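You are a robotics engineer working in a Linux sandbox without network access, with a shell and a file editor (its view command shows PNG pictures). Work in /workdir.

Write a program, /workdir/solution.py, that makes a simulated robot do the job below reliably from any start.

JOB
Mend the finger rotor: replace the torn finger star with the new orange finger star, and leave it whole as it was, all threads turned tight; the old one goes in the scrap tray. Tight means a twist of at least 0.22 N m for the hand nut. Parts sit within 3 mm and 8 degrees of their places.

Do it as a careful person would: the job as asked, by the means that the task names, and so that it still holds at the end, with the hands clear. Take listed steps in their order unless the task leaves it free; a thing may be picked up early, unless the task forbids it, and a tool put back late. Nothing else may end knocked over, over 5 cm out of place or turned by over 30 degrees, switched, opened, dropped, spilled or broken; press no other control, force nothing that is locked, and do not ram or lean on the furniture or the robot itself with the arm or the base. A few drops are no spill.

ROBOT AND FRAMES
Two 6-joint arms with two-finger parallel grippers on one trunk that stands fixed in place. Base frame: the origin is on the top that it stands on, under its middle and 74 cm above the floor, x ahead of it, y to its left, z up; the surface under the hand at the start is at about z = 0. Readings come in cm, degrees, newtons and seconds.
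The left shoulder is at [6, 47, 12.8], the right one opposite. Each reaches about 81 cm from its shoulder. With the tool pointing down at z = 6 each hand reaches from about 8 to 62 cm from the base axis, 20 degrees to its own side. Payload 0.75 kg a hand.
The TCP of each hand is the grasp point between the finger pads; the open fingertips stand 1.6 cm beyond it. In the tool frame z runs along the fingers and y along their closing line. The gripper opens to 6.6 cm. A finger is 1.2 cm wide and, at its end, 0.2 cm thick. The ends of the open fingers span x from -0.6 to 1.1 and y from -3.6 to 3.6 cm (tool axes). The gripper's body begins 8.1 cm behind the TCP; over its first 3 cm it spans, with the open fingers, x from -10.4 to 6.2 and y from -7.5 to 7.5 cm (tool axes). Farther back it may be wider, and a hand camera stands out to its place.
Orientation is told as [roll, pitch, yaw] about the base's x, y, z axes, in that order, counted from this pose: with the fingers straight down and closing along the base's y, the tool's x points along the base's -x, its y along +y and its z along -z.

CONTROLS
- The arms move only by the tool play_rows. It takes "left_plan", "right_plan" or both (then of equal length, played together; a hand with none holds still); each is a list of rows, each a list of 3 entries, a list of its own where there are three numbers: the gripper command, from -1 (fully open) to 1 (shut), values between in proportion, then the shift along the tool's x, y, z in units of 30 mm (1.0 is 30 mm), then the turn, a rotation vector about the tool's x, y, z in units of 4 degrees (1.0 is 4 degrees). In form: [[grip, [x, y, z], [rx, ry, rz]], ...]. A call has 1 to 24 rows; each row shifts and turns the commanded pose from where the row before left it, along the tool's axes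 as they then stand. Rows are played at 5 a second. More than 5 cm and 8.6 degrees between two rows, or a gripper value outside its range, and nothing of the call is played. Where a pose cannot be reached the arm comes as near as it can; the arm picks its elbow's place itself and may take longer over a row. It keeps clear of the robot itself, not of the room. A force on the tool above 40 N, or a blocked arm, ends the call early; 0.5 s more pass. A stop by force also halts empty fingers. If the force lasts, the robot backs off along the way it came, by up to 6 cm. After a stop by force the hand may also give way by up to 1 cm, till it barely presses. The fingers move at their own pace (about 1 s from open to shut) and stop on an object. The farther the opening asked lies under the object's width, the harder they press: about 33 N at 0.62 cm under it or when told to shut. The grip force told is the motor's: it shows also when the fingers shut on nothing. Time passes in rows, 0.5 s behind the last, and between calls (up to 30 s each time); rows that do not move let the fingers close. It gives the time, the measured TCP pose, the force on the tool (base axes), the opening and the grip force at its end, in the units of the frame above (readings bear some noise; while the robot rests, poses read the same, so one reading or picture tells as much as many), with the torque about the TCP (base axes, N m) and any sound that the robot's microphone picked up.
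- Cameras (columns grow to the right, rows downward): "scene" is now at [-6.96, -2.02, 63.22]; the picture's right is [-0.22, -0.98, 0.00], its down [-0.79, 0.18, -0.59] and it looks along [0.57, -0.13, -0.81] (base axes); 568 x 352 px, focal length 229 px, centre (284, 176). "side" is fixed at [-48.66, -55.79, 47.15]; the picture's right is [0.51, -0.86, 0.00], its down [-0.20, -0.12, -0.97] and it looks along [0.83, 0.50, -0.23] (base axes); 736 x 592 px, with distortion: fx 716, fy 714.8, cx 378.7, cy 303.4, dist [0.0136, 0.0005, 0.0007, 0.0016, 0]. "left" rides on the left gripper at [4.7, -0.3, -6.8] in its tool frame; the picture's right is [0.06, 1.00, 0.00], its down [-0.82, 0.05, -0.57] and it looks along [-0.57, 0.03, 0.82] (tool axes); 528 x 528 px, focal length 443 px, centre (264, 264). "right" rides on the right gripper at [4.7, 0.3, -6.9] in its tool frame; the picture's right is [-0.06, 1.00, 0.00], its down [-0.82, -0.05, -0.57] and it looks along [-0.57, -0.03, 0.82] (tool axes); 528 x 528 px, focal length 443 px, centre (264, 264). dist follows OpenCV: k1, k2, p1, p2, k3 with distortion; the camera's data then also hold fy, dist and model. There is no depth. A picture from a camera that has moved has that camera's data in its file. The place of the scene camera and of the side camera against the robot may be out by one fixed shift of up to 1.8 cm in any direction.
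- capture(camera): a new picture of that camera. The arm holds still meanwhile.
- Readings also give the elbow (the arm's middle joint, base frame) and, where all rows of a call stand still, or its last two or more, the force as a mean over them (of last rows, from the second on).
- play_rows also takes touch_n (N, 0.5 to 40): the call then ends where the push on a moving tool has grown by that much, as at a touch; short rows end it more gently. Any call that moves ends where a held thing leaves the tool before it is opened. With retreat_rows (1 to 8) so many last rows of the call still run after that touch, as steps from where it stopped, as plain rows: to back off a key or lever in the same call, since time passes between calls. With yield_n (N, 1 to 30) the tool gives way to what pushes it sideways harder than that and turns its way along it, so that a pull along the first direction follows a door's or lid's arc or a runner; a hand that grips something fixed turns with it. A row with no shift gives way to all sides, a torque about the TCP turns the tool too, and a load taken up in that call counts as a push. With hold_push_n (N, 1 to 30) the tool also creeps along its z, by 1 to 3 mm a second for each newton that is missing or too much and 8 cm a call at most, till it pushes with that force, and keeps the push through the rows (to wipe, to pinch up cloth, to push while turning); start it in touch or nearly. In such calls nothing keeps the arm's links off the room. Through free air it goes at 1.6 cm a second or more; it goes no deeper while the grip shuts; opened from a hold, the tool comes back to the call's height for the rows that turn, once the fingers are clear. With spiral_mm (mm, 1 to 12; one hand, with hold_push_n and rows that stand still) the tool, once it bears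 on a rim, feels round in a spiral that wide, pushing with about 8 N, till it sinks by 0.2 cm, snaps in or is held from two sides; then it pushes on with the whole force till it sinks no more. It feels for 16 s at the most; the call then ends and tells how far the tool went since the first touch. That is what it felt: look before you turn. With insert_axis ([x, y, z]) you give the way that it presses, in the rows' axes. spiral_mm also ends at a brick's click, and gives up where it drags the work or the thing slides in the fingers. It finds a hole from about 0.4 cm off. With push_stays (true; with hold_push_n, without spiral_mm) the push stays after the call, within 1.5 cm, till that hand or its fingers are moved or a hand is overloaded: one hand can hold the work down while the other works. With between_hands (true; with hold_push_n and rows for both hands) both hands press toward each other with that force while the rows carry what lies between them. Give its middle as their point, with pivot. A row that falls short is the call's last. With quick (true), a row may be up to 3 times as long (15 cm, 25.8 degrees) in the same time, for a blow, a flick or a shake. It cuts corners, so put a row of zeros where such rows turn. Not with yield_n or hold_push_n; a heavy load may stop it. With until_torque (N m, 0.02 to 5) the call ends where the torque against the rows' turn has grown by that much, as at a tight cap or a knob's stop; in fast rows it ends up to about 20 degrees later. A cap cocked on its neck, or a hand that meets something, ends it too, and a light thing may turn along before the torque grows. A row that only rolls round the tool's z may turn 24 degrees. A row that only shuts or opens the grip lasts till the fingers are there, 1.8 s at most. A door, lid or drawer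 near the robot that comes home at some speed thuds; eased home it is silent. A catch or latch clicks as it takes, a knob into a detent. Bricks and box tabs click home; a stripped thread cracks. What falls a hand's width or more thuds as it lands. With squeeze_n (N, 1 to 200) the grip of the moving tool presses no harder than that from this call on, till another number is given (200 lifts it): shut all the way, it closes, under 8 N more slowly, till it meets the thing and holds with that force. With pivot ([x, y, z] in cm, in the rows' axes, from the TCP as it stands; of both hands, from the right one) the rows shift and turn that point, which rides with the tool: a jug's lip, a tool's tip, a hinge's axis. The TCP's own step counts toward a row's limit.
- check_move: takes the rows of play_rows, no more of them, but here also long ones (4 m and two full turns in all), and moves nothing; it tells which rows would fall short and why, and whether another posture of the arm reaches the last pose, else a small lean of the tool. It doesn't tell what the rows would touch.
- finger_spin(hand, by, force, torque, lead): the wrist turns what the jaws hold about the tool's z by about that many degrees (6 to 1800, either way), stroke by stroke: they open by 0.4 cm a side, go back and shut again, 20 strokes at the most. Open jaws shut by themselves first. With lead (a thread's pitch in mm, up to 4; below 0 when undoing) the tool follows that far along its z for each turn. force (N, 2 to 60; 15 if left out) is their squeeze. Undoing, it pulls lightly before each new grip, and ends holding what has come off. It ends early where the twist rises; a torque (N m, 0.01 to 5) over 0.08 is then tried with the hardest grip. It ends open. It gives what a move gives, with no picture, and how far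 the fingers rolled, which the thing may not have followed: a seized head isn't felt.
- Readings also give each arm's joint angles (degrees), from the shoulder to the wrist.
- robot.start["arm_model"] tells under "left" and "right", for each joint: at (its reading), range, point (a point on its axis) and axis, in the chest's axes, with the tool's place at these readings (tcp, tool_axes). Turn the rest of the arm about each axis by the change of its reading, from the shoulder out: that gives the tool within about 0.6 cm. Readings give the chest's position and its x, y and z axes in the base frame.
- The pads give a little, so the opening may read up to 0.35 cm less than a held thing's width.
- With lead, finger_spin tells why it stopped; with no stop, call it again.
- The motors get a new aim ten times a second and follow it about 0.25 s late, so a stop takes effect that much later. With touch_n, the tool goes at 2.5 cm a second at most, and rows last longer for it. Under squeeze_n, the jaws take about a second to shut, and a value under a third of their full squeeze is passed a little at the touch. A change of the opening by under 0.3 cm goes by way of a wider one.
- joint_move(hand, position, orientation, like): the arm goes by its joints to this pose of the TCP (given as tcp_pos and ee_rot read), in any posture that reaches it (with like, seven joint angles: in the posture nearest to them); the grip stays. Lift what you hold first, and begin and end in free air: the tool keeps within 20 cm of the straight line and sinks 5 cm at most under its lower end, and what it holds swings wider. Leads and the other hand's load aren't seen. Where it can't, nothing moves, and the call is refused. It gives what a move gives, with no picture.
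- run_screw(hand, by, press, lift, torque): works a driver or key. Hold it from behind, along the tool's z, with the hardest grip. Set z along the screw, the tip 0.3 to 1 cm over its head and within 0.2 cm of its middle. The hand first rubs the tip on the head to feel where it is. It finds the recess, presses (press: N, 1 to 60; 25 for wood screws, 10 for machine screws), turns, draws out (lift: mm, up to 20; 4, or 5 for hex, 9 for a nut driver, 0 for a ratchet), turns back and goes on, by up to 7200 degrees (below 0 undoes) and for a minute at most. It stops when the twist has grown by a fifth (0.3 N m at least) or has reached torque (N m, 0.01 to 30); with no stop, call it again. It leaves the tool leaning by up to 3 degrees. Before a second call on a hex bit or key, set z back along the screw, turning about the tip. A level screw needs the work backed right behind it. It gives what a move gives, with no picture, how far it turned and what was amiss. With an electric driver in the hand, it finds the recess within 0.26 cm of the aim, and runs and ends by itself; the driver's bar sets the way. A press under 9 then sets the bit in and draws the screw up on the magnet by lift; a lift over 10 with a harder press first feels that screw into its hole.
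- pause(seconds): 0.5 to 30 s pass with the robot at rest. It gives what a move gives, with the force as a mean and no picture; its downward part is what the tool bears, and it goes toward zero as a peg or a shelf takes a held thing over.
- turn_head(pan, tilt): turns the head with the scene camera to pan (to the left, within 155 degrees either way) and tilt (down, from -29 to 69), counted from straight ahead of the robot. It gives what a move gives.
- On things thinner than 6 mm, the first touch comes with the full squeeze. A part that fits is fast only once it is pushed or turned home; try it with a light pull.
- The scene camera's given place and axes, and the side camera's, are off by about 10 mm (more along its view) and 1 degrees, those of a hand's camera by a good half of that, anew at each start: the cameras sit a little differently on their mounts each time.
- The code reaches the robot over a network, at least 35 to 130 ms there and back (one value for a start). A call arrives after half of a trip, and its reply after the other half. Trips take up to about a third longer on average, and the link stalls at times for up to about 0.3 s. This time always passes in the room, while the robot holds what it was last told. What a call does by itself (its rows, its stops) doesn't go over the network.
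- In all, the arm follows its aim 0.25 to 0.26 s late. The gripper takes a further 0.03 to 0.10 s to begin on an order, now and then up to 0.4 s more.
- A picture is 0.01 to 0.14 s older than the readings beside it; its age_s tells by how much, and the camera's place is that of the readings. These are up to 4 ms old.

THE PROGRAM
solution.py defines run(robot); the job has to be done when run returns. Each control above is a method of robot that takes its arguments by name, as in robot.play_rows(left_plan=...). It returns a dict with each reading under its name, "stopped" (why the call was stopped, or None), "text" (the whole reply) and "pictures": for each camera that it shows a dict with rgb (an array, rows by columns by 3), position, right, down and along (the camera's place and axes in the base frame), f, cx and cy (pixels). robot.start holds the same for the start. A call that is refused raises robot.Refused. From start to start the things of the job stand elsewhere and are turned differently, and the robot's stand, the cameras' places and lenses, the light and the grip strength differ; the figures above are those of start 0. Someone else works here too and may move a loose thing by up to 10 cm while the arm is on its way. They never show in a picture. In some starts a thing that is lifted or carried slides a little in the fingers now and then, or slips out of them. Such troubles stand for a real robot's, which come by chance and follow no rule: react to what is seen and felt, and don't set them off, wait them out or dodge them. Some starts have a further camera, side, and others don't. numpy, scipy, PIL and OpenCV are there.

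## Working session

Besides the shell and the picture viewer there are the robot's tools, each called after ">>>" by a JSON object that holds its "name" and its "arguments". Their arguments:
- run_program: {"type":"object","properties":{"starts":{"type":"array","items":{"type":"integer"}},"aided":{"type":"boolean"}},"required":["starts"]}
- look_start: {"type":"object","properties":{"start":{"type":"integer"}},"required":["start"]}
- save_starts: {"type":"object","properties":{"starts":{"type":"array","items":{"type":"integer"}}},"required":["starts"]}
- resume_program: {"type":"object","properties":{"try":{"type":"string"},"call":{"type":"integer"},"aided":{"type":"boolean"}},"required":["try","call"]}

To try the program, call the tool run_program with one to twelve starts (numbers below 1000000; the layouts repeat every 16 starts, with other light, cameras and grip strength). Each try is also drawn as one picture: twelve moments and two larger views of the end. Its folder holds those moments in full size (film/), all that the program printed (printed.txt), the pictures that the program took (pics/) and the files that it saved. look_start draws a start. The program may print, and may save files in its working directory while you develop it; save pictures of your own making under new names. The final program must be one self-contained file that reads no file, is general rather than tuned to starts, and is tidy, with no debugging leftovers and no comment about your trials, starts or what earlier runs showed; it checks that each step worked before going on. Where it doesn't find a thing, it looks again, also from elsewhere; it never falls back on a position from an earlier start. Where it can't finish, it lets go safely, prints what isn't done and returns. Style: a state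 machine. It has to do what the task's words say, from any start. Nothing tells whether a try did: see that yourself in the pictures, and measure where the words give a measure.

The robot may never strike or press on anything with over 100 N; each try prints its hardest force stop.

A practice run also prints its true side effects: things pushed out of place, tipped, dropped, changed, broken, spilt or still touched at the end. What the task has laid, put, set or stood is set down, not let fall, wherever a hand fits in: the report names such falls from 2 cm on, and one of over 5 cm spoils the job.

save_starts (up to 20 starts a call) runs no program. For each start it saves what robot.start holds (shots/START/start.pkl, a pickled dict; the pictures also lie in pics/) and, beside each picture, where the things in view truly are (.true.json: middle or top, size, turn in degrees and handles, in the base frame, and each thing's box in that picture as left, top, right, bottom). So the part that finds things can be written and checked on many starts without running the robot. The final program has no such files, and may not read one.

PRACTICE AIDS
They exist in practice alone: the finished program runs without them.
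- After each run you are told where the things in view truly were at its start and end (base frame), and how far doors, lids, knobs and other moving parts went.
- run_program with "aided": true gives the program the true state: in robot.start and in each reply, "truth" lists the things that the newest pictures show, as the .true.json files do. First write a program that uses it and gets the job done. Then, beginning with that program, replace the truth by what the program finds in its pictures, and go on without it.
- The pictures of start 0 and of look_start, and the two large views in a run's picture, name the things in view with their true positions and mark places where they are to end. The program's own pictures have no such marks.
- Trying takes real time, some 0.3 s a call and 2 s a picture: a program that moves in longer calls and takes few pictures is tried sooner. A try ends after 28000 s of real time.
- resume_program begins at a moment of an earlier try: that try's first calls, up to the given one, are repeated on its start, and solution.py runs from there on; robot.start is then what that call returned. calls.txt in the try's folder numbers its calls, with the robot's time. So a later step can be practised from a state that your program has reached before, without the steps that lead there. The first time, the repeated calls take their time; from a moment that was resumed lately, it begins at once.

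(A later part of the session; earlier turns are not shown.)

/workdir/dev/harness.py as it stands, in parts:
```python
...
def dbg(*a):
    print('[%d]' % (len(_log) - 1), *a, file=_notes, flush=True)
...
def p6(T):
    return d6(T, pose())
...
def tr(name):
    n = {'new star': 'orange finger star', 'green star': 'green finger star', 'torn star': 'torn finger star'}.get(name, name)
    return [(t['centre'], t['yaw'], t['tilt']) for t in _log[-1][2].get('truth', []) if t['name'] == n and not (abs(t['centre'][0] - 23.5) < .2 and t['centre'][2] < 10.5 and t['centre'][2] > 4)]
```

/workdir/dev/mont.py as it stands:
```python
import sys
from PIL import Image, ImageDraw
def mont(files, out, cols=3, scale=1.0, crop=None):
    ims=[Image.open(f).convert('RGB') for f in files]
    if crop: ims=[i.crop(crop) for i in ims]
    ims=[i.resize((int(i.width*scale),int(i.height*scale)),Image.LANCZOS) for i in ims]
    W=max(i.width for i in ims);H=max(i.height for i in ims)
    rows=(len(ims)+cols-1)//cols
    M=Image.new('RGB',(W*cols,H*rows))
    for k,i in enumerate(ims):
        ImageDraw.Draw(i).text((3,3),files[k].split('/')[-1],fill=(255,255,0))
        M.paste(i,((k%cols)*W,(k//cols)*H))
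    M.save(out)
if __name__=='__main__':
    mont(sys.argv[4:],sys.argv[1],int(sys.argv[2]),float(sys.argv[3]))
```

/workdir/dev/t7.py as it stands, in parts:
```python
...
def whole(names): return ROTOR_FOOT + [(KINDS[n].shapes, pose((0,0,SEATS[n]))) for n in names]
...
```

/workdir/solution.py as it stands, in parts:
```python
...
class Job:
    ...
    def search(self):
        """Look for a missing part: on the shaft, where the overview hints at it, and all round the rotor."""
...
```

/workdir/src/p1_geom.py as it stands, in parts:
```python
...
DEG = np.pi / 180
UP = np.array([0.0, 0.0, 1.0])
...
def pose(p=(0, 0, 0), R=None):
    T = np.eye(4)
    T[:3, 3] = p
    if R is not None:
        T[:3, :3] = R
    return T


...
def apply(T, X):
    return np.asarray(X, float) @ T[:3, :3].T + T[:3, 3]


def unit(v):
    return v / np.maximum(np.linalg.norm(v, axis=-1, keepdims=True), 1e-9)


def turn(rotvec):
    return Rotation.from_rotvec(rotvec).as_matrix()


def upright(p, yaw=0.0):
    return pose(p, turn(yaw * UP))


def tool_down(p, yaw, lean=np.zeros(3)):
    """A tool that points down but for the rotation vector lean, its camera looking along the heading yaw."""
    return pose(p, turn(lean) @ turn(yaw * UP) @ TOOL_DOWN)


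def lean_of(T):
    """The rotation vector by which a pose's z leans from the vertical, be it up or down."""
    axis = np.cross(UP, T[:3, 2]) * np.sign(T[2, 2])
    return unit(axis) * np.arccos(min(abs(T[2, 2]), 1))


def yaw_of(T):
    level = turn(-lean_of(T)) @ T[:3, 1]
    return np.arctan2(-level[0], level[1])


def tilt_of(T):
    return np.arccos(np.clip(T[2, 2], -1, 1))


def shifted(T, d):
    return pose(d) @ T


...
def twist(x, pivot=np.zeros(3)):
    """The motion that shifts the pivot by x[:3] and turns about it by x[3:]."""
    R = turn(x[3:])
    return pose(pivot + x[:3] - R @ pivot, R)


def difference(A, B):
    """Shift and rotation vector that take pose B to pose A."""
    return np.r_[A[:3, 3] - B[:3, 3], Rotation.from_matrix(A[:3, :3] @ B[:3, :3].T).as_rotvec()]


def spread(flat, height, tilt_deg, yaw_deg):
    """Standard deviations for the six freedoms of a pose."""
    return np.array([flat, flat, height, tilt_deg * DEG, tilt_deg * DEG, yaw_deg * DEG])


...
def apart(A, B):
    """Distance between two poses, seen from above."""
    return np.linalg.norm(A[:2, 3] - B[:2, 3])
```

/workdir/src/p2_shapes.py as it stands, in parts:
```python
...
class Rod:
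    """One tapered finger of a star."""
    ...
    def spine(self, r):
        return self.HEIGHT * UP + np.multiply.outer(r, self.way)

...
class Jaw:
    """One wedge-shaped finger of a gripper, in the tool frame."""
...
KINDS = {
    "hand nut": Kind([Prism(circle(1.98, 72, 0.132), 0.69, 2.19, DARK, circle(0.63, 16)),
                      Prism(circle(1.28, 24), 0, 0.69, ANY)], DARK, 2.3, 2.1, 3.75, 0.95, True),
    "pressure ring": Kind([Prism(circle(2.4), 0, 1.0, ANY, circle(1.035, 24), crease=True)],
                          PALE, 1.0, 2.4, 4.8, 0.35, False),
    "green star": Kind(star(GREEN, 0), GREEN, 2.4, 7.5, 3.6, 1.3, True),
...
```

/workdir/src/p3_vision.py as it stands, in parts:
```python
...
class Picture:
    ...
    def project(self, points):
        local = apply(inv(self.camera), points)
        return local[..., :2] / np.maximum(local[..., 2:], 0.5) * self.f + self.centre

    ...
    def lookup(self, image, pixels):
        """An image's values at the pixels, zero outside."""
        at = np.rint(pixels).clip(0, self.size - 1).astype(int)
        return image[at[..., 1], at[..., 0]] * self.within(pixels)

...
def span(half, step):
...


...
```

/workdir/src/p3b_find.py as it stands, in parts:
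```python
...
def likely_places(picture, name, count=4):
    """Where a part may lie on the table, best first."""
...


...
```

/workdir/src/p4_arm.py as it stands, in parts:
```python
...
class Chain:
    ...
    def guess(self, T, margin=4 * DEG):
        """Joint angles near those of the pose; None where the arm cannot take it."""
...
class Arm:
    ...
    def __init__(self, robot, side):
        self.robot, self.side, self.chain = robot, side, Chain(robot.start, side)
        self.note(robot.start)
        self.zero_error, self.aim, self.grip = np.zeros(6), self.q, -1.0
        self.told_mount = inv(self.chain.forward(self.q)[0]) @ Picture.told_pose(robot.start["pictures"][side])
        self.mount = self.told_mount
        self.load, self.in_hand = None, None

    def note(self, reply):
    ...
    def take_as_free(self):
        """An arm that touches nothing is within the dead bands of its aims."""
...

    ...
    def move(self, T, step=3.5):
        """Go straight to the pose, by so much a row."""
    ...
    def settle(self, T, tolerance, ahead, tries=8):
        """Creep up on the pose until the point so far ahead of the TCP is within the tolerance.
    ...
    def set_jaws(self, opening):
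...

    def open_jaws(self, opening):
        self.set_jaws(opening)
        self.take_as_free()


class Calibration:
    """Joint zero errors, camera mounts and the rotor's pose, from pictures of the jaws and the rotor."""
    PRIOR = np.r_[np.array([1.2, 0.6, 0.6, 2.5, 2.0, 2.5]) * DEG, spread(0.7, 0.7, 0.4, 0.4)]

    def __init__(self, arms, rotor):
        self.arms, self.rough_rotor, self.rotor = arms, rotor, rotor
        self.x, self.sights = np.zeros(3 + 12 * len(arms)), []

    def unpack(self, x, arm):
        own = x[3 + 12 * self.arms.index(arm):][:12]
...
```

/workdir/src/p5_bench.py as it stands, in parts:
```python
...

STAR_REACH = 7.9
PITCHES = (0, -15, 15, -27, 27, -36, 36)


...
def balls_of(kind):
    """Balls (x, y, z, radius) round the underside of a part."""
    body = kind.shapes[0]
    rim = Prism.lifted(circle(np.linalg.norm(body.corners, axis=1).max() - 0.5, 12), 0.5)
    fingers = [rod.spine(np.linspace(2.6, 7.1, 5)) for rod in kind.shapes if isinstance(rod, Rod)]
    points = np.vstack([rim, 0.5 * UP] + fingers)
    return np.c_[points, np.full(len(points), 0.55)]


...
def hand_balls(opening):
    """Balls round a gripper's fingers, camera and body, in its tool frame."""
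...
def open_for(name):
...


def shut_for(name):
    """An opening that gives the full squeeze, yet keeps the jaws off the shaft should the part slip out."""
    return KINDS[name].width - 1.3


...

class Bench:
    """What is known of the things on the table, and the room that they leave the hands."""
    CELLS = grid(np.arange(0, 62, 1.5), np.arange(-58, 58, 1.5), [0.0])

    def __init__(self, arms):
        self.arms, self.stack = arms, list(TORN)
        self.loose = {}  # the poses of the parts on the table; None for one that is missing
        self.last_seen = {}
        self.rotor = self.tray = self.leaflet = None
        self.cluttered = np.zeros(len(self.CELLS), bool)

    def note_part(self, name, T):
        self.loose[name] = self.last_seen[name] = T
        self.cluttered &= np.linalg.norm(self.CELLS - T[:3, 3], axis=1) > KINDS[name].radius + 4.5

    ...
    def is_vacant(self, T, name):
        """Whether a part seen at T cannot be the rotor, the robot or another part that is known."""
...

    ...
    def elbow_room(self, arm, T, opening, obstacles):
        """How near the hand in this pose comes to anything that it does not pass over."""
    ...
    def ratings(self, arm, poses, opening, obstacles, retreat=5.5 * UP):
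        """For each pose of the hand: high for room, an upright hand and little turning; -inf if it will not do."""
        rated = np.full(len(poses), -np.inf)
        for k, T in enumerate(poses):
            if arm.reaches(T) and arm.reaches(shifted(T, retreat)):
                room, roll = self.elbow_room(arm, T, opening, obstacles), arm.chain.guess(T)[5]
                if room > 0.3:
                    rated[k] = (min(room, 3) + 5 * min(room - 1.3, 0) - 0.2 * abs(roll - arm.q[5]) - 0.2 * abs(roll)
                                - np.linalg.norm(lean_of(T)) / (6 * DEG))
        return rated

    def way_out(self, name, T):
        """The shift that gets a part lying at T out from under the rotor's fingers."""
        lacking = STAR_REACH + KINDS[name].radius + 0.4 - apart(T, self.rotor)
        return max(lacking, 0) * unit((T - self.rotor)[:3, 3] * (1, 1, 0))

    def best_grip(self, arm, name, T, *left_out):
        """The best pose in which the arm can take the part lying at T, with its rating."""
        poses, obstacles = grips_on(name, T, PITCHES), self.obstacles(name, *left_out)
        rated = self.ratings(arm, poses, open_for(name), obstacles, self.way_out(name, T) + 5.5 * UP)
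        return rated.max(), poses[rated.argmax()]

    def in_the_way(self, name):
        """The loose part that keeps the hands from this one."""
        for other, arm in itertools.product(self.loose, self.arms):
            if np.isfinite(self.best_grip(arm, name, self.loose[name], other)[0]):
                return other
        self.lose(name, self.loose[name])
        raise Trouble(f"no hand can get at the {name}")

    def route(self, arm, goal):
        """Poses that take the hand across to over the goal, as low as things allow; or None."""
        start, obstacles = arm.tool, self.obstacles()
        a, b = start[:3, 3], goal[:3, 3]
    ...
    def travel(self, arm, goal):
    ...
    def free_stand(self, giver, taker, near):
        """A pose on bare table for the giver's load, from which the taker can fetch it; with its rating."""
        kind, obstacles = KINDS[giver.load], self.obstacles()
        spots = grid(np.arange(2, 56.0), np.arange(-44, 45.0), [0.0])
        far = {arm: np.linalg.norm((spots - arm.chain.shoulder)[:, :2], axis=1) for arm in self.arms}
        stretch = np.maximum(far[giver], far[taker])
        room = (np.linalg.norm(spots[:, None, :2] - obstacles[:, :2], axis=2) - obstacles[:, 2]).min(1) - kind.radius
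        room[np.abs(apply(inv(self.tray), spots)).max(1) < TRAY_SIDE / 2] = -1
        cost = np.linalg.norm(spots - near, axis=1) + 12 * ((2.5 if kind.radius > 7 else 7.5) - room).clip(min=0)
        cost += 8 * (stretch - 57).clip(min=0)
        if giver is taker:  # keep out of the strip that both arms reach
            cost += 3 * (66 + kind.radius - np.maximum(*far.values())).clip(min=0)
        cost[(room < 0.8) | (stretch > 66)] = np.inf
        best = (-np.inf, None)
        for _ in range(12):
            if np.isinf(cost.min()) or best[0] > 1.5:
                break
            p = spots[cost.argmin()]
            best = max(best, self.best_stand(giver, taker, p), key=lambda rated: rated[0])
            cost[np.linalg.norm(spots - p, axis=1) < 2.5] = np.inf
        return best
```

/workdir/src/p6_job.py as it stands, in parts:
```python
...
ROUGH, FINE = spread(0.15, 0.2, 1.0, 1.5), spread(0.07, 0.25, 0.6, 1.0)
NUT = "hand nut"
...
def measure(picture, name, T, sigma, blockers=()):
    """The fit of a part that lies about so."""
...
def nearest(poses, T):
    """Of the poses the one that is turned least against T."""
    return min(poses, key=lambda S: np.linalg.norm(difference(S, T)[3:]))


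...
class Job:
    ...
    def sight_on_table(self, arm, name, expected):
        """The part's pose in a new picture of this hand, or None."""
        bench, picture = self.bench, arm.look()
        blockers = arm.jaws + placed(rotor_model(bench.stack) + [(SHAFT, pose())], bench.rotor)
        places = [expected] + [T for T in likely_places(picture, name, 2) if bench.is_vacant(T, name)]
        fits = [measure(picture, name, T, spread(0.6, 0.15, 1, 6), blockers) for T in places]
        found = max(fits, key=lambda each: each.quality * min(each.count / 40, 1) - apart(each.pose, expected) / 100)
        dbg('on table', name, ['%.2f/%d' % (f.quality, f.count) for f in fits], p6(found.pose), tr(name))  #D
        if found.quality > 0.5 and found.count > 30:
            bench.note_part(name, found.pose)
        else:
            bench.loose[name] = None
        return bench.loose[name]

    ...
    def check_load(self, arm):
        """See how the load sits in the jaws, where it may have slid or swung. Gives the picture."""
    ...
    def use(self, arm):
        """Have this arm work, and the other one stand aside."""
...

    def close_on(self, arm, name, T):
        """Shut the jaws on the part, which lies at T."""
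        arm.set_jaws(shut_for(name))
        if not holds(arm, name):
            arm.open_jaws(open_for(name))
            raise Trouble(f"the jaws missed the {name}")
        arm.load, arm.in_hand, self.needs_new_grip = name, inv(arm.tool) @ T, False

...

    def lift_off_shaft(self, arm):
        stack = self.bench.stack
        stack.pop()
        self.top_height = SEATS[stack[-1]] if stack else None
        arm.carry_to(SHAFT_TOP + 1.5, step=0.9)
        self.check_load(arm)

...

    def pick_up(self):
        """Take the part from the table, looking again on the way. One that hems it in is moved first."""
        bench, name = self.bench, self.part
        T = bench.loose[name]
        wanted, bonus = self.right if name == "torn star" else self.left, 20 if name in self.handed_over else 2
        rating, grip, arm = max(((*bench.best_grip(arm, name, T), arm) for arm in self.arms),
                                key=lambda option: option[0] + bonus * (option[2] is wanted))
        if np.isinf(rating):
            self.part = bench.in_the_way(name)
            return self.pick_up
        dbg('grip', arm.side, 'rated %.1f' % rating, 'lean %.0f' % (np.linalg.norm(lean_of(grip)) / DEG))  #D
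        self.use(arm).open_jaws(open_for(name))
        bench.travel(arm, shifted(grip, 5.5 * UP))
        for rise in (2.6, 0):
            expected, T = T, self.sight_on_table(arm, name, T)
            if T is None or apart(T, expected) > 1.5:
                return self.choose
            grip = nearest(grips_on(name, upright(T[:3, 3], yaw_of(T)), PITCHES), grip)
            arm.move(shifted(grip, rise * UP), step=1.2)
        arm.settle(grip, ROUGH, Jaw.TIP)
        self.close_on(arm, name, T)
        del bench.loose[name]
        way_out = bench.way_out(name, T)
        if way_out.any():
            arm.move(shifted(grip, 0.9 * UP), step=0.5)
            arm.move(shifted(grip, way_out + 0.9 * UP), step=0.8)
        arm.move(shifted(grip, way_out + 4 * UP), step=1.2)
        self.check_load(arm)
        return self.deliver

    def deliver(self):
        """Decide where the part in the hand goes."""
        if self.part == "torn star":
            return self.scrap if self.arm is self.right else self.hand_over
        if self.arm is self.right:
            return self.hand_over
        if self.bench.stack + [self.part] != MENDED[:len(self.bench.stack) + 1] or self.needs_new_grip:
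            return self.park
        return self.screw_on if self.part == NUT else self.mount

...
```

>>> {"name": "run_program", "arguments": {"starts": [0,1,2,4,5,6,7,8], "aided": true}}

```text
start 0: the program ran to its end; ended at 244 s after 145 calls; force stops 0; side effects: rotor nut on the floor; rotor worn star was dropped, not set down; picture: runs/022_start0/film.png
truly, at the start (base frame, cm): orange finger star middle [23.5, 5.0, 4.2], turned -90.0 degrees; spacer middle [23.5, 5.0, 6.2], turned -90.0 degrees; green finger star middle [23.5, 5.0, 8.2], turned -90.0 degrees; spacer middle [23.5, 5.0, 10.2], turned -90.0 degrees; orange finger star middle [32.9, -9.0, 1.2], turned -157.0 degrees; spacer middle [23.5, 5.0, 14.2], turned -90.0 degrees; green finger star middle [23.5, 5.0, 16.2], turned -90.0 degrees; pressure ring middle [23.5, 5.0, 17.9], turned -90.0 degrees; hand nut middle [23.5, 5.0, 19.5], turned -90.0 degrees; torn finger star middle [23.5, 5.0, 12.2], turned -90.0 degrees; rotor scrap top [29.0, -35.0, 0.4], turned -90.0 degrees; scrap tray middle [29.0, -35.0, 1.8], turned -90.0 degrees; leaflet middle [60.2, -30.1, 13.3], turned -98.0 degrees
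truly, at the end (base frame, cm): orange finger star middle [23.6, 5.0, 4.2], turned -89.0 degrees; spacer middle [23.5, 5.0, 6.2], turned -84.0 degrees; green finger star middle [23.5, 5.0, 8.2], turned -84.0 degrees; spacer middle [23.4, 5.0, 10.2], turned -90.0 degrees; orange finger star middle [32.9, -9.0, 1.2], turned -157.0 degrees; spacer middle [33.6, 30.1, 0.8], turned 96.0 degrees; green finger star middle [25.2, 14.6, 2.5], turned -64.0 degrees; pressure ring middle [40.1, 11.3, 0.5], turned -76.0 degrees; hand nut middle [-263.9, 190.9, -71.9], turned 149.0 degrees; torn finger star middle [16.9, -2.0, 5.5], turned 9.0 degrees; rotor scrap top [29.0, -35.0, 0.4], turned -90.0 degrees; scrap tray middle [29.0, -35.0, 1.8], turned -90.0 degrees; filter screen middle [44.5, -55.0, 2.9], turned -98.0 degrees; leaflet middle [60.2, -30.1, 13.3], turned -98.0 degrees; grease box middle [65.0, 49.0, 3.5], turned -84.0 degrees

start 1: the program ran to its end; ended at 256 s after 150 calls; force stops 0; side effects: rotor worn star is still touched; rotor worn star was dropped, not set down; picture: runs/022_start1/film.png
truly, at the start (base frame, cm): orange finger star middle [23.5, 5.0, 4.2], turned -90.0 degrees; spacer middle [23.5, 5.0, 6.2], turned -90.0 degrees; green finger star middle [23.5, 5.0, 8.2], turned -90.0 degrees; spacer middle [23.5, 5.0, 10.2], turned -90.0 degrees; orange finger star middle [22.6, -9.3, 1.2], turned 58.0 degrees; spacer middle [23.5, 5.0, 14.2], turned -90.0 degrees; green finger star middle [23.5, 5.0, 16.2], turned -90.0 degrees; pressure ring middle [23.5, 5.0, 17.9], turned -90.0 degrees; hand nut middle [23.5, 5.0, 19.5], turned -90.0 degrees; torn finger star middle [23.5, 5.0, 12.2], turned -90.0 degrees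; rotor scrap top [29.0, -35.0, 0.4], turned -90.0 degrees; scrap tray middle [29.0, -35.0, 1.8], turned -90.0 degrees; leaflet middle [55.2, -23.3, 13.3], turned -78.0 degrees
truly, at the end (base frame, cm): orange finger star middle [23.5, 5.0, 4.2], turned -90.0 degrees; spacer middle [23.5, 5.0, 6.2], turned -90.0 degrees; green finger star middle [23.5, 5.0, 8.2], turned -90.0 degrees; spacer middle [23.6, 5.0, 10.2], turned -100.0 degrees; orange finger star middle [22.6, -9.3, 1.2], turned 58.0 degrees; spacer middle [16.4, 29.7, 1.8], turned 95.0 degrees; green finger star middle [25.0, 32.4, 1.2], turned 75.0 degrees; pressure ring middle [20.4, 15.7, 0.5], turned 119.0 degrees; hand nut middle [42.2, 19.7, 1.2], turned 139.0 degrees; torn finger star middle [8.3, 6.1, 2.5], turned -145.0 degrees; rotor scrap top [29.0, -35.0, 0.4], turned -90.0 degrees; filter screen middle [44.5, -55.0, 2.9], turned -98.0 degrees; scrap tray middle [29.0, -35.0, 1.8], turned -90.0 degrees; leaflet middle [55.2, -23.3, 13.3], turned -78.0 degrees; grease box middle [65.0, 49.0, 3.5], turned -84.0 degrees

start 2: the program ran to its end; ended at 255 s after 148 calls; force stops 0; side effects: rotor nut on the floor; rotor worn star was dropped, not set down; picture: runs/022_start2/film.png
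truly, at the start (base frame, cm): orange finger star middle [23.5, 5.0, 4.2], turned -90.0 degrees; spacer middle [23.5, 5.0, 6.2], turned -90.0 degrees; green finger star middle [23.5, 5.0, 8.2], turned -90.0 degrees; spacer middle [23.5, 5.0, 10.2], turned -90.0 degrees; orange finger star middle [23.0, -13.6, 1.2], turned 165.0 degrees; spacer middle [23.5, 5.0, 14.2], turned -90.0 degrees; green finger star middle [23.5, 5.0, 16.2], turned -90.0 degrees; pressure ring middle [23.5, 5.0, 17.9], turned -90.0 degrees; hand nut middle [23.5, 5.0, 19.5], turned -90.0 degrees; torn finger star middle [23.5, 5.0, 12.2], turned -90.0 degrees; rotor scrap top [29.0, -35.0, 0.4], turned -90.0 degrees; leaflet middle [52.8, -22.4, 13.3], turned -89.0 degrees; scrap tray middle [29.0, -35.0, 1.8], turned -90.0 degrees
truly, at the end (base frame, cm): orange finger star middle [23.5, 5.0, 4.2], turned -87.0 degrees; spacer middle [23.6, 5.0, 6.2], turned -89.0 degrees; green finger star middle [23.5, 5.0, 8.2], turned -96.0 degrees; spacer middle [23.5, 5.0, 10.2], turned -96.0 degrees; orange finger star middle [23.0, -13.6, 1.2], turned 165.0 degrees; spacer middle [19.3, 16.1, 0.8], turned -9.0 degrees; green finger star middle [34.7, 16.7, 1.2], turned 47.0 degrees; pressure ring middle [25.8, 31.7, 2.2], turned 98.0 degrees; hand nut middle [42.7, 135.0, -71.9], turned -89.0 degrees; torn finger star middle [17.9, -2.9, 2.5], turned -70.0 degrees; rotor scrap top [29.0, -35.0, 0.4], turned -90.0 degrees; filter screen middle [44.5, -55.0, 2.9], turned -98.0 degrees; scrap tray middle [29.0, -35.0, 1.8], turned -90.0 degrees; leaflet middle [52.8, -22.4, 13.3], turned -89.0 degrees; grease box middle [65.0, 49.0, 3.5], turned -84.0 degrees

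start 4: the program ran to its end; ended at 244 s after 149 calls; force stops 0; side effects: rotor worn star was dropped, not set down; picture: runs/022_start4/film.png
truly, at the start (base frame, cm): orange finger star middle [23.5, 5.0, 4.2], turned -90.0 degrees; spacer middle [23.5, 5.0, 6.2], turned -90.0 degrees; green finger star middle [23.5, 5.0, 8.2], turned -90.0 degrees; spacer middle [23.5, 5.0, 10.2], turned -90.0 degrees; orange finger star middle [15.7, -12.2, 1.2], turned 160.0 degrees; spacer middle [23.5, 5.0, 14.2], turned -90.0 degrees; green finger star middle [23.5, 5.0, 16.2], turned -90.0 degrees; pressure ring middle [23.5, 5.0, 17.9], turned -90.0 degrees; hand nut middle [23.5, 5.0, 19.5], turned -90.0 degrees; torn finger star middle [23.5, 5.0, 12.2], turned -90.0 degrees; rotor scrap top [29.0, -35.0, 0.4], turned -90.0 degrees; leaflet middle [54.9, -21.0, 13.3], turned -101.0 degrees; scrap tray middle [29.0, -35.0, 1.8], turned -90.0 degrees
truly, at the end (base frame, cm): orange finger star middle [23.5, 5.0, 4.2], turned -91.0 degrees; spacer middle [23.5, 5.0, 6.2], turned -90.0 degrees; green finger star middle [23.5, 5.0, 8.2], turned -90.0 degrees; spacer middle [23.5, 5.0, 10.2], turned -90.0 degrees; orange finger star middle [15.7, -12.4, 1.3], turned 160.0 degrees; spacer middle [21.6, 13.8, 1.9], turned -89.0 degrees; green finger star middle [21.6, 18.6, 1.7], turned 103.0 degrees; pressure ring middle [25.0, 16.0, 0.5], turned 113.0 degrees; hand nut middle [22.4, 34.9, 2.1], turned -26.0 degrees; torn finger star middle [11.9, 0.0, 1.5], turned -66.0 degrees; rotor scrap top [29.0, -35.0, 0.4], turned -90.0 degrees; scrap tray middle [29.0, -35.0, 1.8], turned -90.0 degrees; filter screen middle [44.5, -55.0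, 2.9], turned -98.0 degrees; leaflet middle [54.9, -21.0, 13.3], turned -101.0 degrees; grease box middle [65.0, 49.0, 3.5], turned -84.0 degrees

start 5: the program ran to its end; ended at 245 s after 143 calls; force stops 0; side effects: rotor worn star was dropped, not set down; picture: runs/022_start5/film.png
truly, at the start (base frame, cm): orange finger star middle [23.5, 5.0, 4.2], turned -90.0 degrees; spacer middle [23.5, 5.0, 6.2], turned -90.0 degrees; green finger star middle [23.5, 5.0, 8.2], turned -90.0 degrees; spacer middle [23.5, 5.0, 10.2], turned -90.0 degrees; orange finger star middle [20.9, -10.4, 1.2], turned 76.0 degrees; spacer middle [23.5, 5.0, 14.2], turned -90.0 degrees; green finger star middle [23.5, 5.0, 16.2], turned -90.0 degrees; pressure ring middle [23.5, 5.0, 17.9], turned -90.0 degrees; hand nut middle [23.5, 5.0, 19.5], turned -90.0 degrees; torn finger star middle [23.5, 5.0, 12.2], turned -90.0 degrees; rotor scrap top [29.0, -35.0, 0.4], turned -90.0 degrees; leaflet middle [56.8, -22.7, 13.3], turned -75.0 degrees; scrap tray middle [29.0, -35.0, 1.8], turned -90.0 degrees
truly, at the end (base frame, cm): orange finger star middle [23.5, 5.0, 4.2], turned -85.0 degrees; spacer middle [23.5, 5.0, 6.2], turned -88.0 degrees; green finger star middle [23.5, 5.0, 8.2], turned -91.0 degrees; spacer middle [23.4, 5.0, 10.2], turned -90.0 degrees; orange finger star middle [20.9, -10.4, 1.2], turned 76.0 degrees; spacer middle [37.1, 23.2, 1.8], turned 104.0 degrees; green finger star middle [22.1, 16.4, 2.0], turned -75.0 degrees; pressure ring middle [19.1, 24.9, 0.5], turned 94.0 degrees; hand nut middle [23.0, 36.7, 2.1], turned 89.0 degrees; torn finger star middle [12.8, 1.7, 2.9], turned -64.0 degrees; rotor scrap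 top [29.0, -35.0, 0.4], turned -90.0 degrees; scrap tray middle [29.0, -35.0, 1.8], turned -90.0 degrees; filter screen middle [44.5, -55.0, 2.9], turned -98.0 degrees; leaflet middle [56.8, -22.7, 13.3], turned -75.0 degrees; grease box middle [65.0, 49.0, 3.5], turned -84.0 degrees

start 6: the program ran to its end; ended at 250 s after 151 calls; force stops 0; side effects: rotor worn star was dropped, not set down; picture: runs/022_start6/film.png
truly, at the start (base frame, cm): orange finger star middle [23.5, 5.0, 4.2], turned -90.0 degrees; spacer middle [23.5, 5.0, 6.2], turned -90.0 degrees; green finger star middle [23.5, 5.0, 8.2], turned -90.0 degrees; spacer middle [23.5, 5.0, 10.2], turned -90.0 degrees; orange finger star middle [36.5, -12.2, 1.2], turned -130.0 degrees; spacer middle [23.5, 5.0, 14.2], turned -90.0 degrees; green finger star middle [23.5, 5.0, 16.2], turned -90.0 degrees; pressure ring middle [23.5, 5.0, 17.9], turned -90.0 degrees; hand nut middle [23.5, 5.0, 19.5], turned -90.0 degrees; torn finger star middle [23.5, 5.0, 12.2], turned -90.0 degrees; rotor scrap top [29.0, -35.0, 0.4], turned -90.0 degrees; scrap tray middle [29.0, -35.0, 1.8], turned -90.0 degrees; leaflet middle [59.0, -10.8, 13.3], turned -90.0 degrees
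truly, at the end (base frame, cm): orange finger star middle [23.5, 5.0, 4.2], turned -90.0 degrees; spacer middle [23.6, 5.0, 6.2], turned -93.0 degrees; green finger star middle [23.5, 5.0, 8.2], turned -87.0 degrees; spacer middle [23.5, 5.1, 10.2], turned -75.0 degrees; orange finger star middle [36.5, -12.2, 1.2], turned -130.0 degrees; spacer middle [34.0, 29.7, 1.8], turned 17.0 degrees; green finger star middle [32.8, 7.0, 1.6], turned 105.0 degrees; pressure ring middle [25.9, 16.9, 2.2], turned 48.0 degrees; hand nut middle [35.8, 20.5, 1.2], turned 160.0 degrees; torn finger star middle [16.9, -2.5, 2.3], turned -81.0 degrees; rotor scrap top [29.0, -35.0, 0.4], turned -90.0 degrees; scrap tray middle [29.0, -35.0, 1.8], turned -90.0 degrees; filter screen middle [44.5, -55.0, 2.9], turned -98.0 degrees; grease box middle [65.0, 49.0, 3.5], turned -84.0 degrees

start 7: the program ran to its end; ended at 247 s after 147 calls; force stops 0; side effects: rotor worn star was dropped, not set down; picture: runs/022_start7/film.png
truly, at the start (base frame, cm): orange finger star middle [23.5, 5.0, 4.2], turned -90.0 degrees; spacer middle [23.5, 5.0, 6.2], turned -90.0 degrees; green finger star middle [23.5, 5.0, 8.2], turned -90.0 degrees; spacer middle [23.5, 5.0, 10.2], turned -90.0 degrees; orange finger star middle [30.8, -8.8, 1.2], turned -40.0 degrees; spacer middle [23.5, 5.0, 14.2], turned -90.0 degrees; green finger star middle [23.5, 5.0, 16.2], turned -90.0 degrees; pressure ring middle [23.5, 5.0, 17.9], turned -90.0 degrees; hand nut middle [23.5, 5.0, 19.5], turned -90.0 degrees; torn finger star middle [23.5, 5.0, 12.2], turned -90.0 degrees; rotor scrap top [29.0, -35.0, 0.4], turned -90.0 degrees; leaflet middle [54.6, -28.9, 13.3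], turned -90.0 degrees; scrap tray middle [29.0, -35.0, 1.8], turned -90.0 degrees
truly, at the end (base frame, cm): orange finger star middle [23.5, 5.0, 4.2], turned -91.0 degrees; spacer middle [23.5, 5.0, 6.2], turned -91.0 degrees; green finger star middle [23.5, 5.0, 8.2], turned -92.0 degrees; spacer middle [23.5, 5.0, 10.2], turned -101.0 degrees; orange finger star middle [30.8, -8.8, 1.2], turned -40.0 degrees; spacer middle [6.1, 0.3, 0.8], turned 26.0 degrees; green finger star middle [23.5, 13.3, 5.3], turned -54.0 degrees; pressure ring middle [12.8, 10.8, 0.5], turned 85.0 degrees; hand nut middle [32.7, 20.5, 1.2], turned 160.0 degrees; torn finger star middle [23.8, -2.5, 6.2], turned -60.0 degrees; rotor scrap top [29.0, -35.0, 0.4], turned -90.0 degrees; filter screen middle [44.5, -55.0, 2.9], turned -98.0 degrees; scrap tray middle [29.0, -35.0, 1.8], turned -90.0 degrees; leaflet middle [54.6, -28.9, 13.3], turned -90.0 degrees; grease box middle [65.0, 49.0, 3.5], turned -84.0 degrees

start 8: the program ran to its end; ended at 261 s after 155 calls; force stops 0; side effects: rotor ring on the floor; rotor nut on the floor; rotor worn star was dropped, not set down; picture: runs/022_start8/film.png
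truly, at the start (base frame, cm): orange finger star middle [23.5, 5.0, 4.2], turned -90.0 degrees; spacer middle [23.5, 5.0, 6.2], turned -90.0 degrees; green finger star middle [23.5, 5.0, 8.2], turned -90.0 degrees; spacer middle [23.5, 5.0, 10.2], turned -90.0 degrees; orange finger star middle [23.2, -10.4, 1.2], turned 147.0 degrees; spacer middle [23.5, 5.0, 14.2], turned -90.0 degrees; green finger star middle [23.5, 5.0, 16.2], turned -90.0 degrees; pressure ring middle [23.5, 5.0, 17.9], turned -90.0 degrees; hand nut middle [23.5, 5.0, 19.5], turned -90.0 degrees; torn finger star middle [23.5, 5.0, 12.2], turned -90.0 degrees; rotor scrap top [29.0, -35.0, 0.4], turned -90.0 degrees; scrap tray middle [29.0, -35.0, 1.8], turned -90.0 degrees; leaflet middle [54.3, -13.7, 13.3], turned -88.0 degrees
truly, at the end (base frame, cm): orange finger star middle [23.5, 5.0, 4.2], turned -90.0 degrees; spacer middle [23.5, 5.0, 6.2], turned -88.0 degrees; green finger star middle [23.5, 5.0, 8.2], turned -90.0 degrees; spacer middle [23.5, 5.0, 10.2], turned -91.0 degrees; orange finger star middle [23.2, -10.4, 1.2], turned 147.0 degrees; spacer middle [8.8, 34.6, 1.8], turned 24.0 degrees; green finger star middle [23.1, 12.0, 6.1], turned -146.0 degrees; pressure ring middle [-52.1, 24.0, -73.5], turned -108.0 degrees; hand nut middle [-237.0, -109.5, -71.9], turned -128.0 degrees; torn finger star middle [15.5, -1.2, 1.8], turned -51.0 degrees; rotor scrap top [29.0, -35.0, 0.4], turned -90.0 degrees; scrap tray middle [29.0, -35.0, 1.8], turned -90.0 degrees; filter screen middle [44.5, -55.0, 2.9], turned -98.0 degrees; grease box middle [65.0, 49.0, 3.5], turned -84.0 degrees
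```

```bash
cd /workdir; cp dev/final_v6.py solution.py; python3 - <<'E'
import glob,re,ast,numpy as np
rows=[]
for f in sorted(glob.glob('runs/022_*/notes.txt')):
    for l in open(f):
        m=re.search(r'DROP (.*) d ([\d.]+) ang (\S+) (.*)',l)
        if m:
            seen=[s for s in ast.literal_eval(m[4]) if np.hypot(s[0][0]-23.5,s[0][1]-5)>0.4]
            rows.append((m[1],float(m[2]),[ 'r %.1f z %.1f tilt %s'%(np.hypot(s[0][0]-23.5,s[0][1]-5),s[0][2],s[2]) for s in seen]))
for r in sorted(rows): print(*r)
E
python3 dev/mont.py v/drops.png 3 1.0 $(for s in 0 2 4 5 7 8; do ls runs/022_start$s/pics/*_scene.png | tail -1; done)
```

```text
green star 7.0 ['r 8.2 z 5.4 tilt 47']
green star 7.6 ['r 27.3 z 1.2 tilt 180']
green star 8.5 ['r 13.8 z 1.7 tilt 165']
green star 9.3 ['r 16.2 z 1.2 tilt 180']
green star 10.0 ['r 9.7 z 2.5 tilt 14']
green star 10.2 ['r 7.1 z 6.2 tilt 49']
green star 11.2 []
green star 12.3 ['r 11.4 z 2.0 tilt 9']
hand nut 4.9 ['r 14.2 z 1.2 tilt 180']
hand nut 5.3 ['r 23.8 z 1.2 tilt 180']
hand nut 5.9 ['r 29.9 z 2.1 tilt 90']
hand nut 6.5 ['r 131.4 z -71.9 tilt 90']
hand nut 6.9 ['r 137.8 z -71.9 tilt 90']
hand nut 7.1 ['r 254.0 z -71.9 tilt 90']
hand nut 7.8 ['r 19.8 z 1.2 tilt 180']
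hand nut 8.5 ['r 22.5 z 2.1 tilt 90']
pressure ring 4.9 ['r 12.2 z 0.5 tilt 0']
pressure ring 5.3 ['r 7.5 z 6.9 tilt 100']
pressure ring 5.9 ['r 11.1 z 0.5 tilt 0']
pressure ring 6.5 ['r 26.8 z 2.2 tilt 90']
pressure ring 6.9 ['r 17.8 z 0.5 tilt 0']
pressure ring 7.1 ['r 78.0 z -73.5 tilt 180']
pressure ring 7.8 ['r 12.1 z 2.2 tilt 90']
pressure ring 8.5 ['r 20.4 z 0.5 tilt 180']
spacer 4.9 ['r 18.0 z 0.8 tilt 0']
spacer 5.3 ['r 25.7 z 1.8 tilt 90']
spacer 5.9 ['r 9.0 z 1.9 tilt 99']
spacer 6.5 ['r 11.9 z 0.8 tilt 180']
spacer 6.9 ['r 27.1 z 0.8 tilt 0']
spacer 7.1 ['r 33.0 z 1.8 tilt 90']
spacer 7.8 ['r 26.8 z 1.8 tilt 90']
spacer 8.5 ['r 22.7 z 1.8 tilt 90']
torn star 7.0 ['r 7.5 z 6.2 tilt 53']
torn star 7.6 ['r 15.2 z 2.5 tilt 155']
torn star 8.5 ['r 12.6 z 1.5 tilt 4']
torn star 9.3 ['r 9.7 z 2.5 tilt 21']
torn star 10.0 ['r 9.6 z 5.5 tilt 71']
torn star 10.2 ['r 10.1 z 1.8 tilt 11']
torn star 11.2 ['r 10.0 z 2.3 tilt 12']
torn star 12.3 ['r 11.2 z 2.9 tilt 22']
```

View /workdir/v/drops.png

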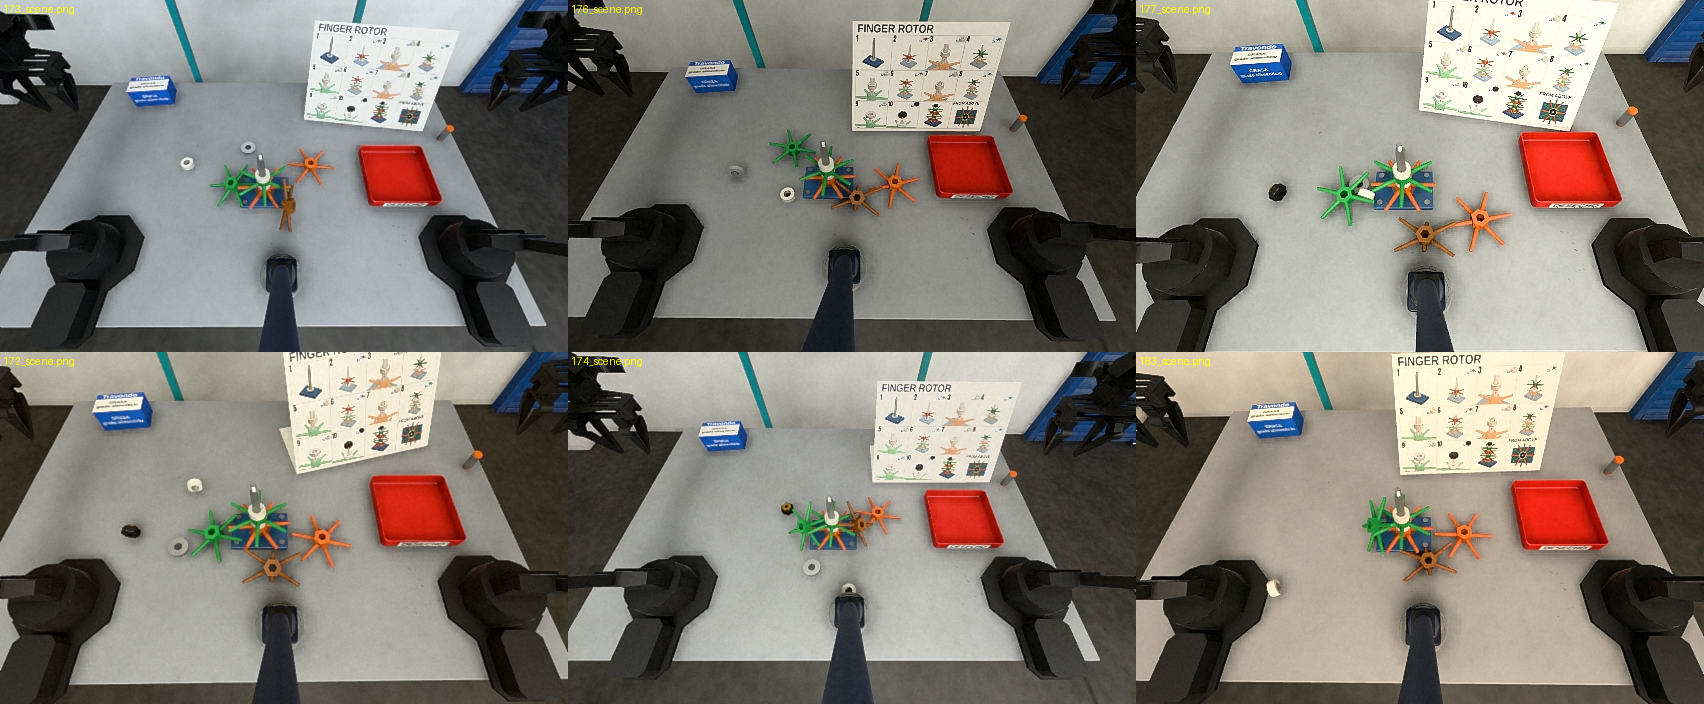

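```bash
cd /workdir; python3 - <<'E'
def sub(path, old, new, n=1):
    s=open(path).read(); assert s.count(old)==n, (path, old, s.count(old)); open(path,'w').write(s.replace(old,new))
B,J,A='src/p5_bench.py','src/p6_job.py','src/p4_arm.py'
sub(B, '''STAR_REACH = 7.9
PITCHES = (0, -15, 15, -27, 27, -36, 36)
''', '''STAR_REACH, FINGER_WIDTH = 7.9, 1.0
PITCHES = (0, -15, 15, -27, 27, -36, 36)


def fingers_of(kind):
    return [shape for shape in kind.shapes if isinstance(shape, Rod)]
''')
sub(B, "for rod in kind.shapes if isinstance(rod, Rod)]", "for rod in fingers_of(kind)]")
s=open(B).read(); a=s.index('def shut_for(name):'); b=s.index('class Bench:')
open(B,'w').write(s[:a]+'''def grips_at(sites, pitches):
    """The tool poses with the fingertips at these sites, closing along their y and pitched by so many degrees."""
    pitched = [pose(R=turn((0, pitch * DEG, 0))) @ tool_down(Jaw.TIP * UP, 0) for pitch in pitches]
    return [site @ S for S in pitched for site in sites]


def grips_on(name, T, pitches=(0,)):
    """The tool poses in which the jaws take a part that lies so by its middle."""
    kind = KINDS[name]
    return grips_at([T @ upright(kind.pinch * UP, yaw * DEG) for yaw in range(0, 360, 60 if kind.hexed else 30)], pitches)


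def finger_grips(name, T, picture):
    """The tool poses in which the jaws take a star that lies so by a finger which the picture shows to be whole."""
    sites = []
    for rod in fingers_of(KINDS[name]):
        points = apply(T, rod.spine(np.linspace(4.6, 7, 5)))
        if (picture.lookup(picture.tint, picture.project(points)) == rod.tint).all():
            x, y, _ = T[:3, :3] @ rod.way
            sites += [upright(points[2] - 0.25 * UP, np.arctan2(y, x) + yaw) for yaw in (0, np.pi)]
    return grips_at(sites, PITCHES)


'''+s[b:])
sub(B, '''        self.last_seen = {}
''', '''        self.last_seen, self.finger_grips = {}, {}
''')
sub(B, '''    def note_part(self, name, T):
        self.loose[name] = self.last_seen[name] = T
''', '''    def note_part(self, name, T, picture=None):
        """Note where a part lies; with a hand's picture of it, also by which fingers it can be taken."""
        self.loose[name] = self.last_seen[name] = T
        self.finger_grips[name] = finger_grips(name, T, picture) if picture else []
''')
sub(B, '''                room, roll = self.elbow_room(arm, T, opening, obstacles), arm.chain.guess(T)[5]
''', '''                places = [T, shifted(T, retreat * (1, 1, 0))] if retreat[:2].any() else [T]
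                room, roll = min(self.elbow_room(arm, S, opening, obstacles) for S in places), arm.chain.guess(T)[5]
''')
s=open(B).read(); a=s.index('    def way_out('); b=s.index('    def in_the_way(')
open(B,'w').write(s[:a]+'''    def way_out(self, name, T):
        """The shift that gets a part lying at T out from under the rotor's fingers, past other things if it can."""
        radius, away = KINDS[name].radius, (T - self.rotor)[:3, 3] * (1, 1, 0)
        needed = STAR_REACH + radius + 0.4
        if np.linalg.norm(away) >= needed:
            return np.zeros(3)
        ways = np.array([needed * turn(aside * DEG * UP) @ unit(away) - away for aside in (0, -15, 15, -30, 30, -45, 45)])
        obstacles = self.obstacles(name)
        room = room_at(T[:3, 3] + ways, obstacles[obstacles[:, 3] > 1.3]) - radius
        return ways[np.argmax(room.clip(max=0) - 0.2 * np.linalg.norm(ways, axis=1))]

    def grips(self, name, T, by_finger):
        return self.finger_grips[name] if by_finger else grips_on(name, T, PITCHES)

    def best_grip(self, arm, name, T, *left_out, by_finger=False):
        """The best pose in which the arm can take the part lying at T, with its rating."""
        balls, stand = hand_balls(open_for(name)), (0, 0, 0) if tilt_of(T) else (0, 0, -T[2, 3])
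        poses = [S for S in self.grips(name, T, by_finger) if (apply(S, balls[:, :3] + stand)[:, 2] > balls[:, 3]).all()]
        rated = self.ratings(arm, poses, open_for(name), self.obstacles(name, *left_out), self.way_out(name, T) + 5.5 * UP)
        return (rated.max(), poses[rated.argmax()]) if poses else (-np.inf, None)

'''+s[b:])
E
grep -n "shut_for\|holds(" src/*.py | cut -c1-140
```

```text
src/p6_job.py:175:        if not holds(arm, name):
src/p6_job.py:221:        arm.set_jaws(shut_for(name))
src/p6_job.py:222:        if not holds(arm, name):
src/p6_job.py:328:            if most >= TIGHTENING or not holds(arm, NUT):
src/p6_job.py:592:        elif name and not holds(arm, name):
```

```bash
cd /workdir; python3 - <<'E'
def sub(path, old, new, n=1):
    s=open(path).read(); assert s.count(old)==n, (path, old, s.count(old)); open(path,'w').write(s.replace(old,new))
def between(path, a, b, new):
    s=open(path).read(); i=s.index(a); j=s.index(b,i); open(path,'w').write(s[:i]+new+s[j:])
B,J,A='src/p5_bench.py','src/p6_job.py','src/p4_arm.py'
between(B,'def grips_at(','class Bench:','''def grips_at(sites, height, opening, pitches):
    """The tool poses with the fingertips so high over these sites, pitched by so many degrees."""
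    balls = hand_balls(opening)
    pitched = [pose(height * UP, turn((0, pitch * DEG, 0))) @ tool_down(Jaw.TIP * UP, 0) for pitch in pitches]
    return [site @ S for S in pitched if (apply(S, balls[:, :3])[:, 2] > balls[:, 3]).all() for site in sites]


def grips_on(name, T, pitches=(0,)):
    """The tool poses in which the jaws take a part that lies so by its middle."""
    kind = KINDS[name]
    sites = [upright(T[:3, 3], yaw_of(T) + yaw * DEG) for yaw in range(0, 360, 60 if kind.hexed else 30)]
    return grips_at(sites, kind.pinch, open_for(name), pitches)


def finger_grips(name, T, picture):
    """The tool poses in which the jaws take a star that lies so by a finger which the picture shows to be whole."""
    sites = []
    for rod in fingers_of(KINDS[name]):
        points = apply(T, rod.spine(np.linspace(4.6, 7, 5)))
        if (picture.lookup(picture.tint, picture.project(points)) == rod.tint).all():
            x, y, _ = points[1] - points[0]
            sites += [upright(points[2] - Rod.HEIGHT * UP, np.arctan2(y, x) + yaw) for yaw in (0, np.pi)]
    return grips_at(sites, 0.4, open_for(name), PITCHES)


def room_at(points, obstacles):
    """How far each point is from the nearest obstacle, seen from above."""
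    return (np.linalg.norm(points[:, None, :2] - obstacles[:, :2], axis=2) - obstacles[:, 2]).min(1)


''')
sub(B,'''        room = (np.linalg.norm(spots[:, None, :2] - obstacles[:, :2], axis=2) - obstacles[:, 2]).min(1) - kind.radius
''','''        room = room_at(spots, obstacles) - kind.radius
''')
between(B,'    def way_out(','    def in_the_way(','''    def way_out(self, name, T):
        """The shift that gets a part lying at T out from under the rotor's fingers, past other things if it can."""
        radius, away = KINDS[name].radius, (T - self.rotor)[:3, 3] * (1, 1, 0)
        needed = STAR_REACH + radius + 0.4
        if np.linalg.norm(away) >= needed:
            return np.zeros(3)
        ways = needed * turn(np.outer(span(45, 15) * DEG, UP)) @ unit(away) - away
        obstacles = self.obstacles(name)
        room = room_at(T[:3, 3] + ways, obstacles[obstacles[:, 3] > 1.3]) - radius
        return ways[np.argmax(room.clip(max=0) - 0.3 * np.linalg.norm(ways, axis=1))]

    def grips(self, name, T, by_finger):
        return self.finger_grips[name] if by_finger else grips_on(name, T, PITCHES)

    def best_grip(self, arm, name, T, *left_out, by_finger=False):
        """The best pose in which the arm can take the part lying at T, with its rating."""
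        poses, obstacles = self.grips(name, T, by_finger), self.obstacles(name, *left_out)
        rated = self.ratings(arm, poses, open_for(name), obstacles, self.way_out(name, T) + 5.5 * UP)
        return (rated.max(), poses[rated.argmax()]) if poses else (-np.inf, None)

''')
# the arm knows the width of what it grips
sub(A,'''        self.load, self.in_hand = None, None
''','''        self.load = self.in_hand = self.gripped_width = None
''')
sub(A,'''    def open_jaws(self, opening):
        self.set_jaws(opening)
        self.take_as_free()
''','''    def open_jaws(self, opening):
        self.set_jaws(opening)
        self.take_as_free()

    def shut_jaws(self, width):
        """Grip something so wide with the full squeeze, yet keep the jaws off the shaft should it slip out."""
        self.gripped_width = width
        self.set_jaws(width - 1.3)

    @property
    def holds(self):
        """Whether the jaws stand at about the width of what they were shut on."""
        return abs(self.opening - self.gripped_width) < 0.75
''')
sub(J,'holds(arm, name)','arm.holds',3)
sub(J,'holds(arm, NUT)','arm.holds')
sub(J,'''    def close_on(self, arm, name, T):
        """Shut the jaws on the part, which lies at T."""
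        arm.set_jaws(shut_for(name))
''','''    def close_on(self, arm, name, T, by_finger=False):
        """Shut the jaws on the part, which lies at T."""
        arm.shut_jaws(FINGER_WIDTH if by_finger else KINDS[name].width)
''')
sub(J,'''    """Of the poses the one that is turned least against T."""
    return min(poses, key=lambda S: np.linalg.norm(difference(S, T)[3:]))
''','''    """Of the poses the one that is turned and shifted least against T."""
    return min(poses, key=lambda S: np.linalg.norm(difference(S, T) / spread(1, 1, 3, 3)))


def propped(T, rotor, eye):
    """Poses of a star with one side up on the rotor's foot, which the eye sees about where it sees T."""
    axis, sight = np.cross(UP, unit((T - rotor)[:3, 3] * (1, 1, 0))), eye - T[:3, 3]
    return [twist(np.r_[5 * np.sin(tilt) * sight / sight[2], tilt * axis], T[:3, 3]) @ T for tilt in (10 * DEG, 20 * DEG)]
''')
between(J,'        places = [expected] + [T for T in likely_places(picture, name, 2)','        else:\n            bench.loose[name] = None','''        places = [expected] + [T for T in likely_places(picture, name, 2) if bench.is_vacant(T, name)]
        if fingers_of(KINDS[name]):
            places += [S for T in places[1:] if apart(T, bench.rotor) < 14 for S in propped(T, bench.rotor, picture.eye)]
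        fits = [measure(picture, name, T, spread(0.6, 0.15, 1, 6), blockers) for T in places]
        found = max(fits, key=lambda each: each.quality * min(each.count / 40, 1) - apart(each.pose, expected) / 100)
        dbg('on table', name, ['%.2f/%d' % (f.quality, f.count) for f in fits], p6(found.pose), tr(name))  #D
        if found.quality > 0.5 and found.count > 30:
            bench.note_part(name, found.pose, picture)
''')
between(J,'    def pick_up(self):','    def deliver(self):','''    def pick_up(self):
        """Choose a hand and a grip for the part. If another one hems it in, that is moved first."""
        bench, name = self.bench, self.part
        T = bench.loose[name]
        wanted, bonus = self.right if name == "torn star" else self.left, 20 if name in self.handed_over else 2
        for by_finger in (False, True) if tilt_of(T) < 7 * DEG else (True, False):
            rating, grip, arm = max(((*bench.best_grip(arm, name, T, by_finger=by_finger), arm) for arm in self.arms),
                                    key=lambda option: option[0] + bonus * (option[2] is wanted))
            dbg('grip', arm.side, by_finger, 'rated %.1f' % rating, grip is not None and 'lean %.0f' % (np.linalg.norm(lean_of(grip)) / DEG))  #D
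            if np.isfinite(rating):
                return self.deliver if self.fetch(self.use(arm), grip, by_finger) else self.choose
        self.part = bench.in_the_way(name)
        return self.pick_up

''')
sub(J,'''    def lift_off_shaft(self, arm):
''','''    def fetch(self, arm, grip, by_finger):
        """Take the part from the table in about that grip, looking again on the way. False if it is not there."""
        bench, name = self.bench, self.part
        arm.open_jaws(open_for(name))
        bench.travel(arm, shifted(grip, 5.5 * UP))
        for rise in (2.6, 0):
            T = self.sight_on_table(arm, name, bench.loose[name])
            grips = [] if T is None else [S for S in bench.grips(name, T, by_finger) if apart(S, grip) < 1.5]
            if not grips:
                return False
            grip = nearest(grips, grip)
            arm.move(shifted(grip, rise * UP), step=1.2)
        arm.settle(grip, ROUGH, Jaw.TIP)
        self.close_on(arm, name, T, by_finger)
        way_out = bench.way_out(name, bench.loose.pop(name))
        if way_out.any():
            arm.move(shifted(grip, 0.9 * UP), step=0.5)
            arm.move(shifted(grip, way_out + 0.9 * UP), step=0.8)
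        arm.move(shifted(grip, way_out + 4 * UP), step=1.2)
        self.check_load(arm)
        return True

    def lift_off_shaft(self, arm):
''')
E
awk 'length > 120 && !/#D$/ {print FILENAME": "FNR": "length}' src/*.py; grep -n "def note_part" -A6 src/p5_bench.py
```

```text
src/p6_job.py: 40: 122
src/p6_job.py: 160: 121
116:    def note_part(self, name, T, picture=None):
117-        """Note where a part lies; with a hand's picture of it, also by which fingers it can be taken."""
118-        self.loose[name] = self.last_seen[name] = T
119-        self.finger_grips[name] = finger_grips(name, T, picture) if picture else []
120-        self.cluttered &= np.linalg.norm(self.CELLS - T[:3, 3], axis=1) > KINDS[name].radius + 4.5
121-
122-    def lose(self, name, T):
```

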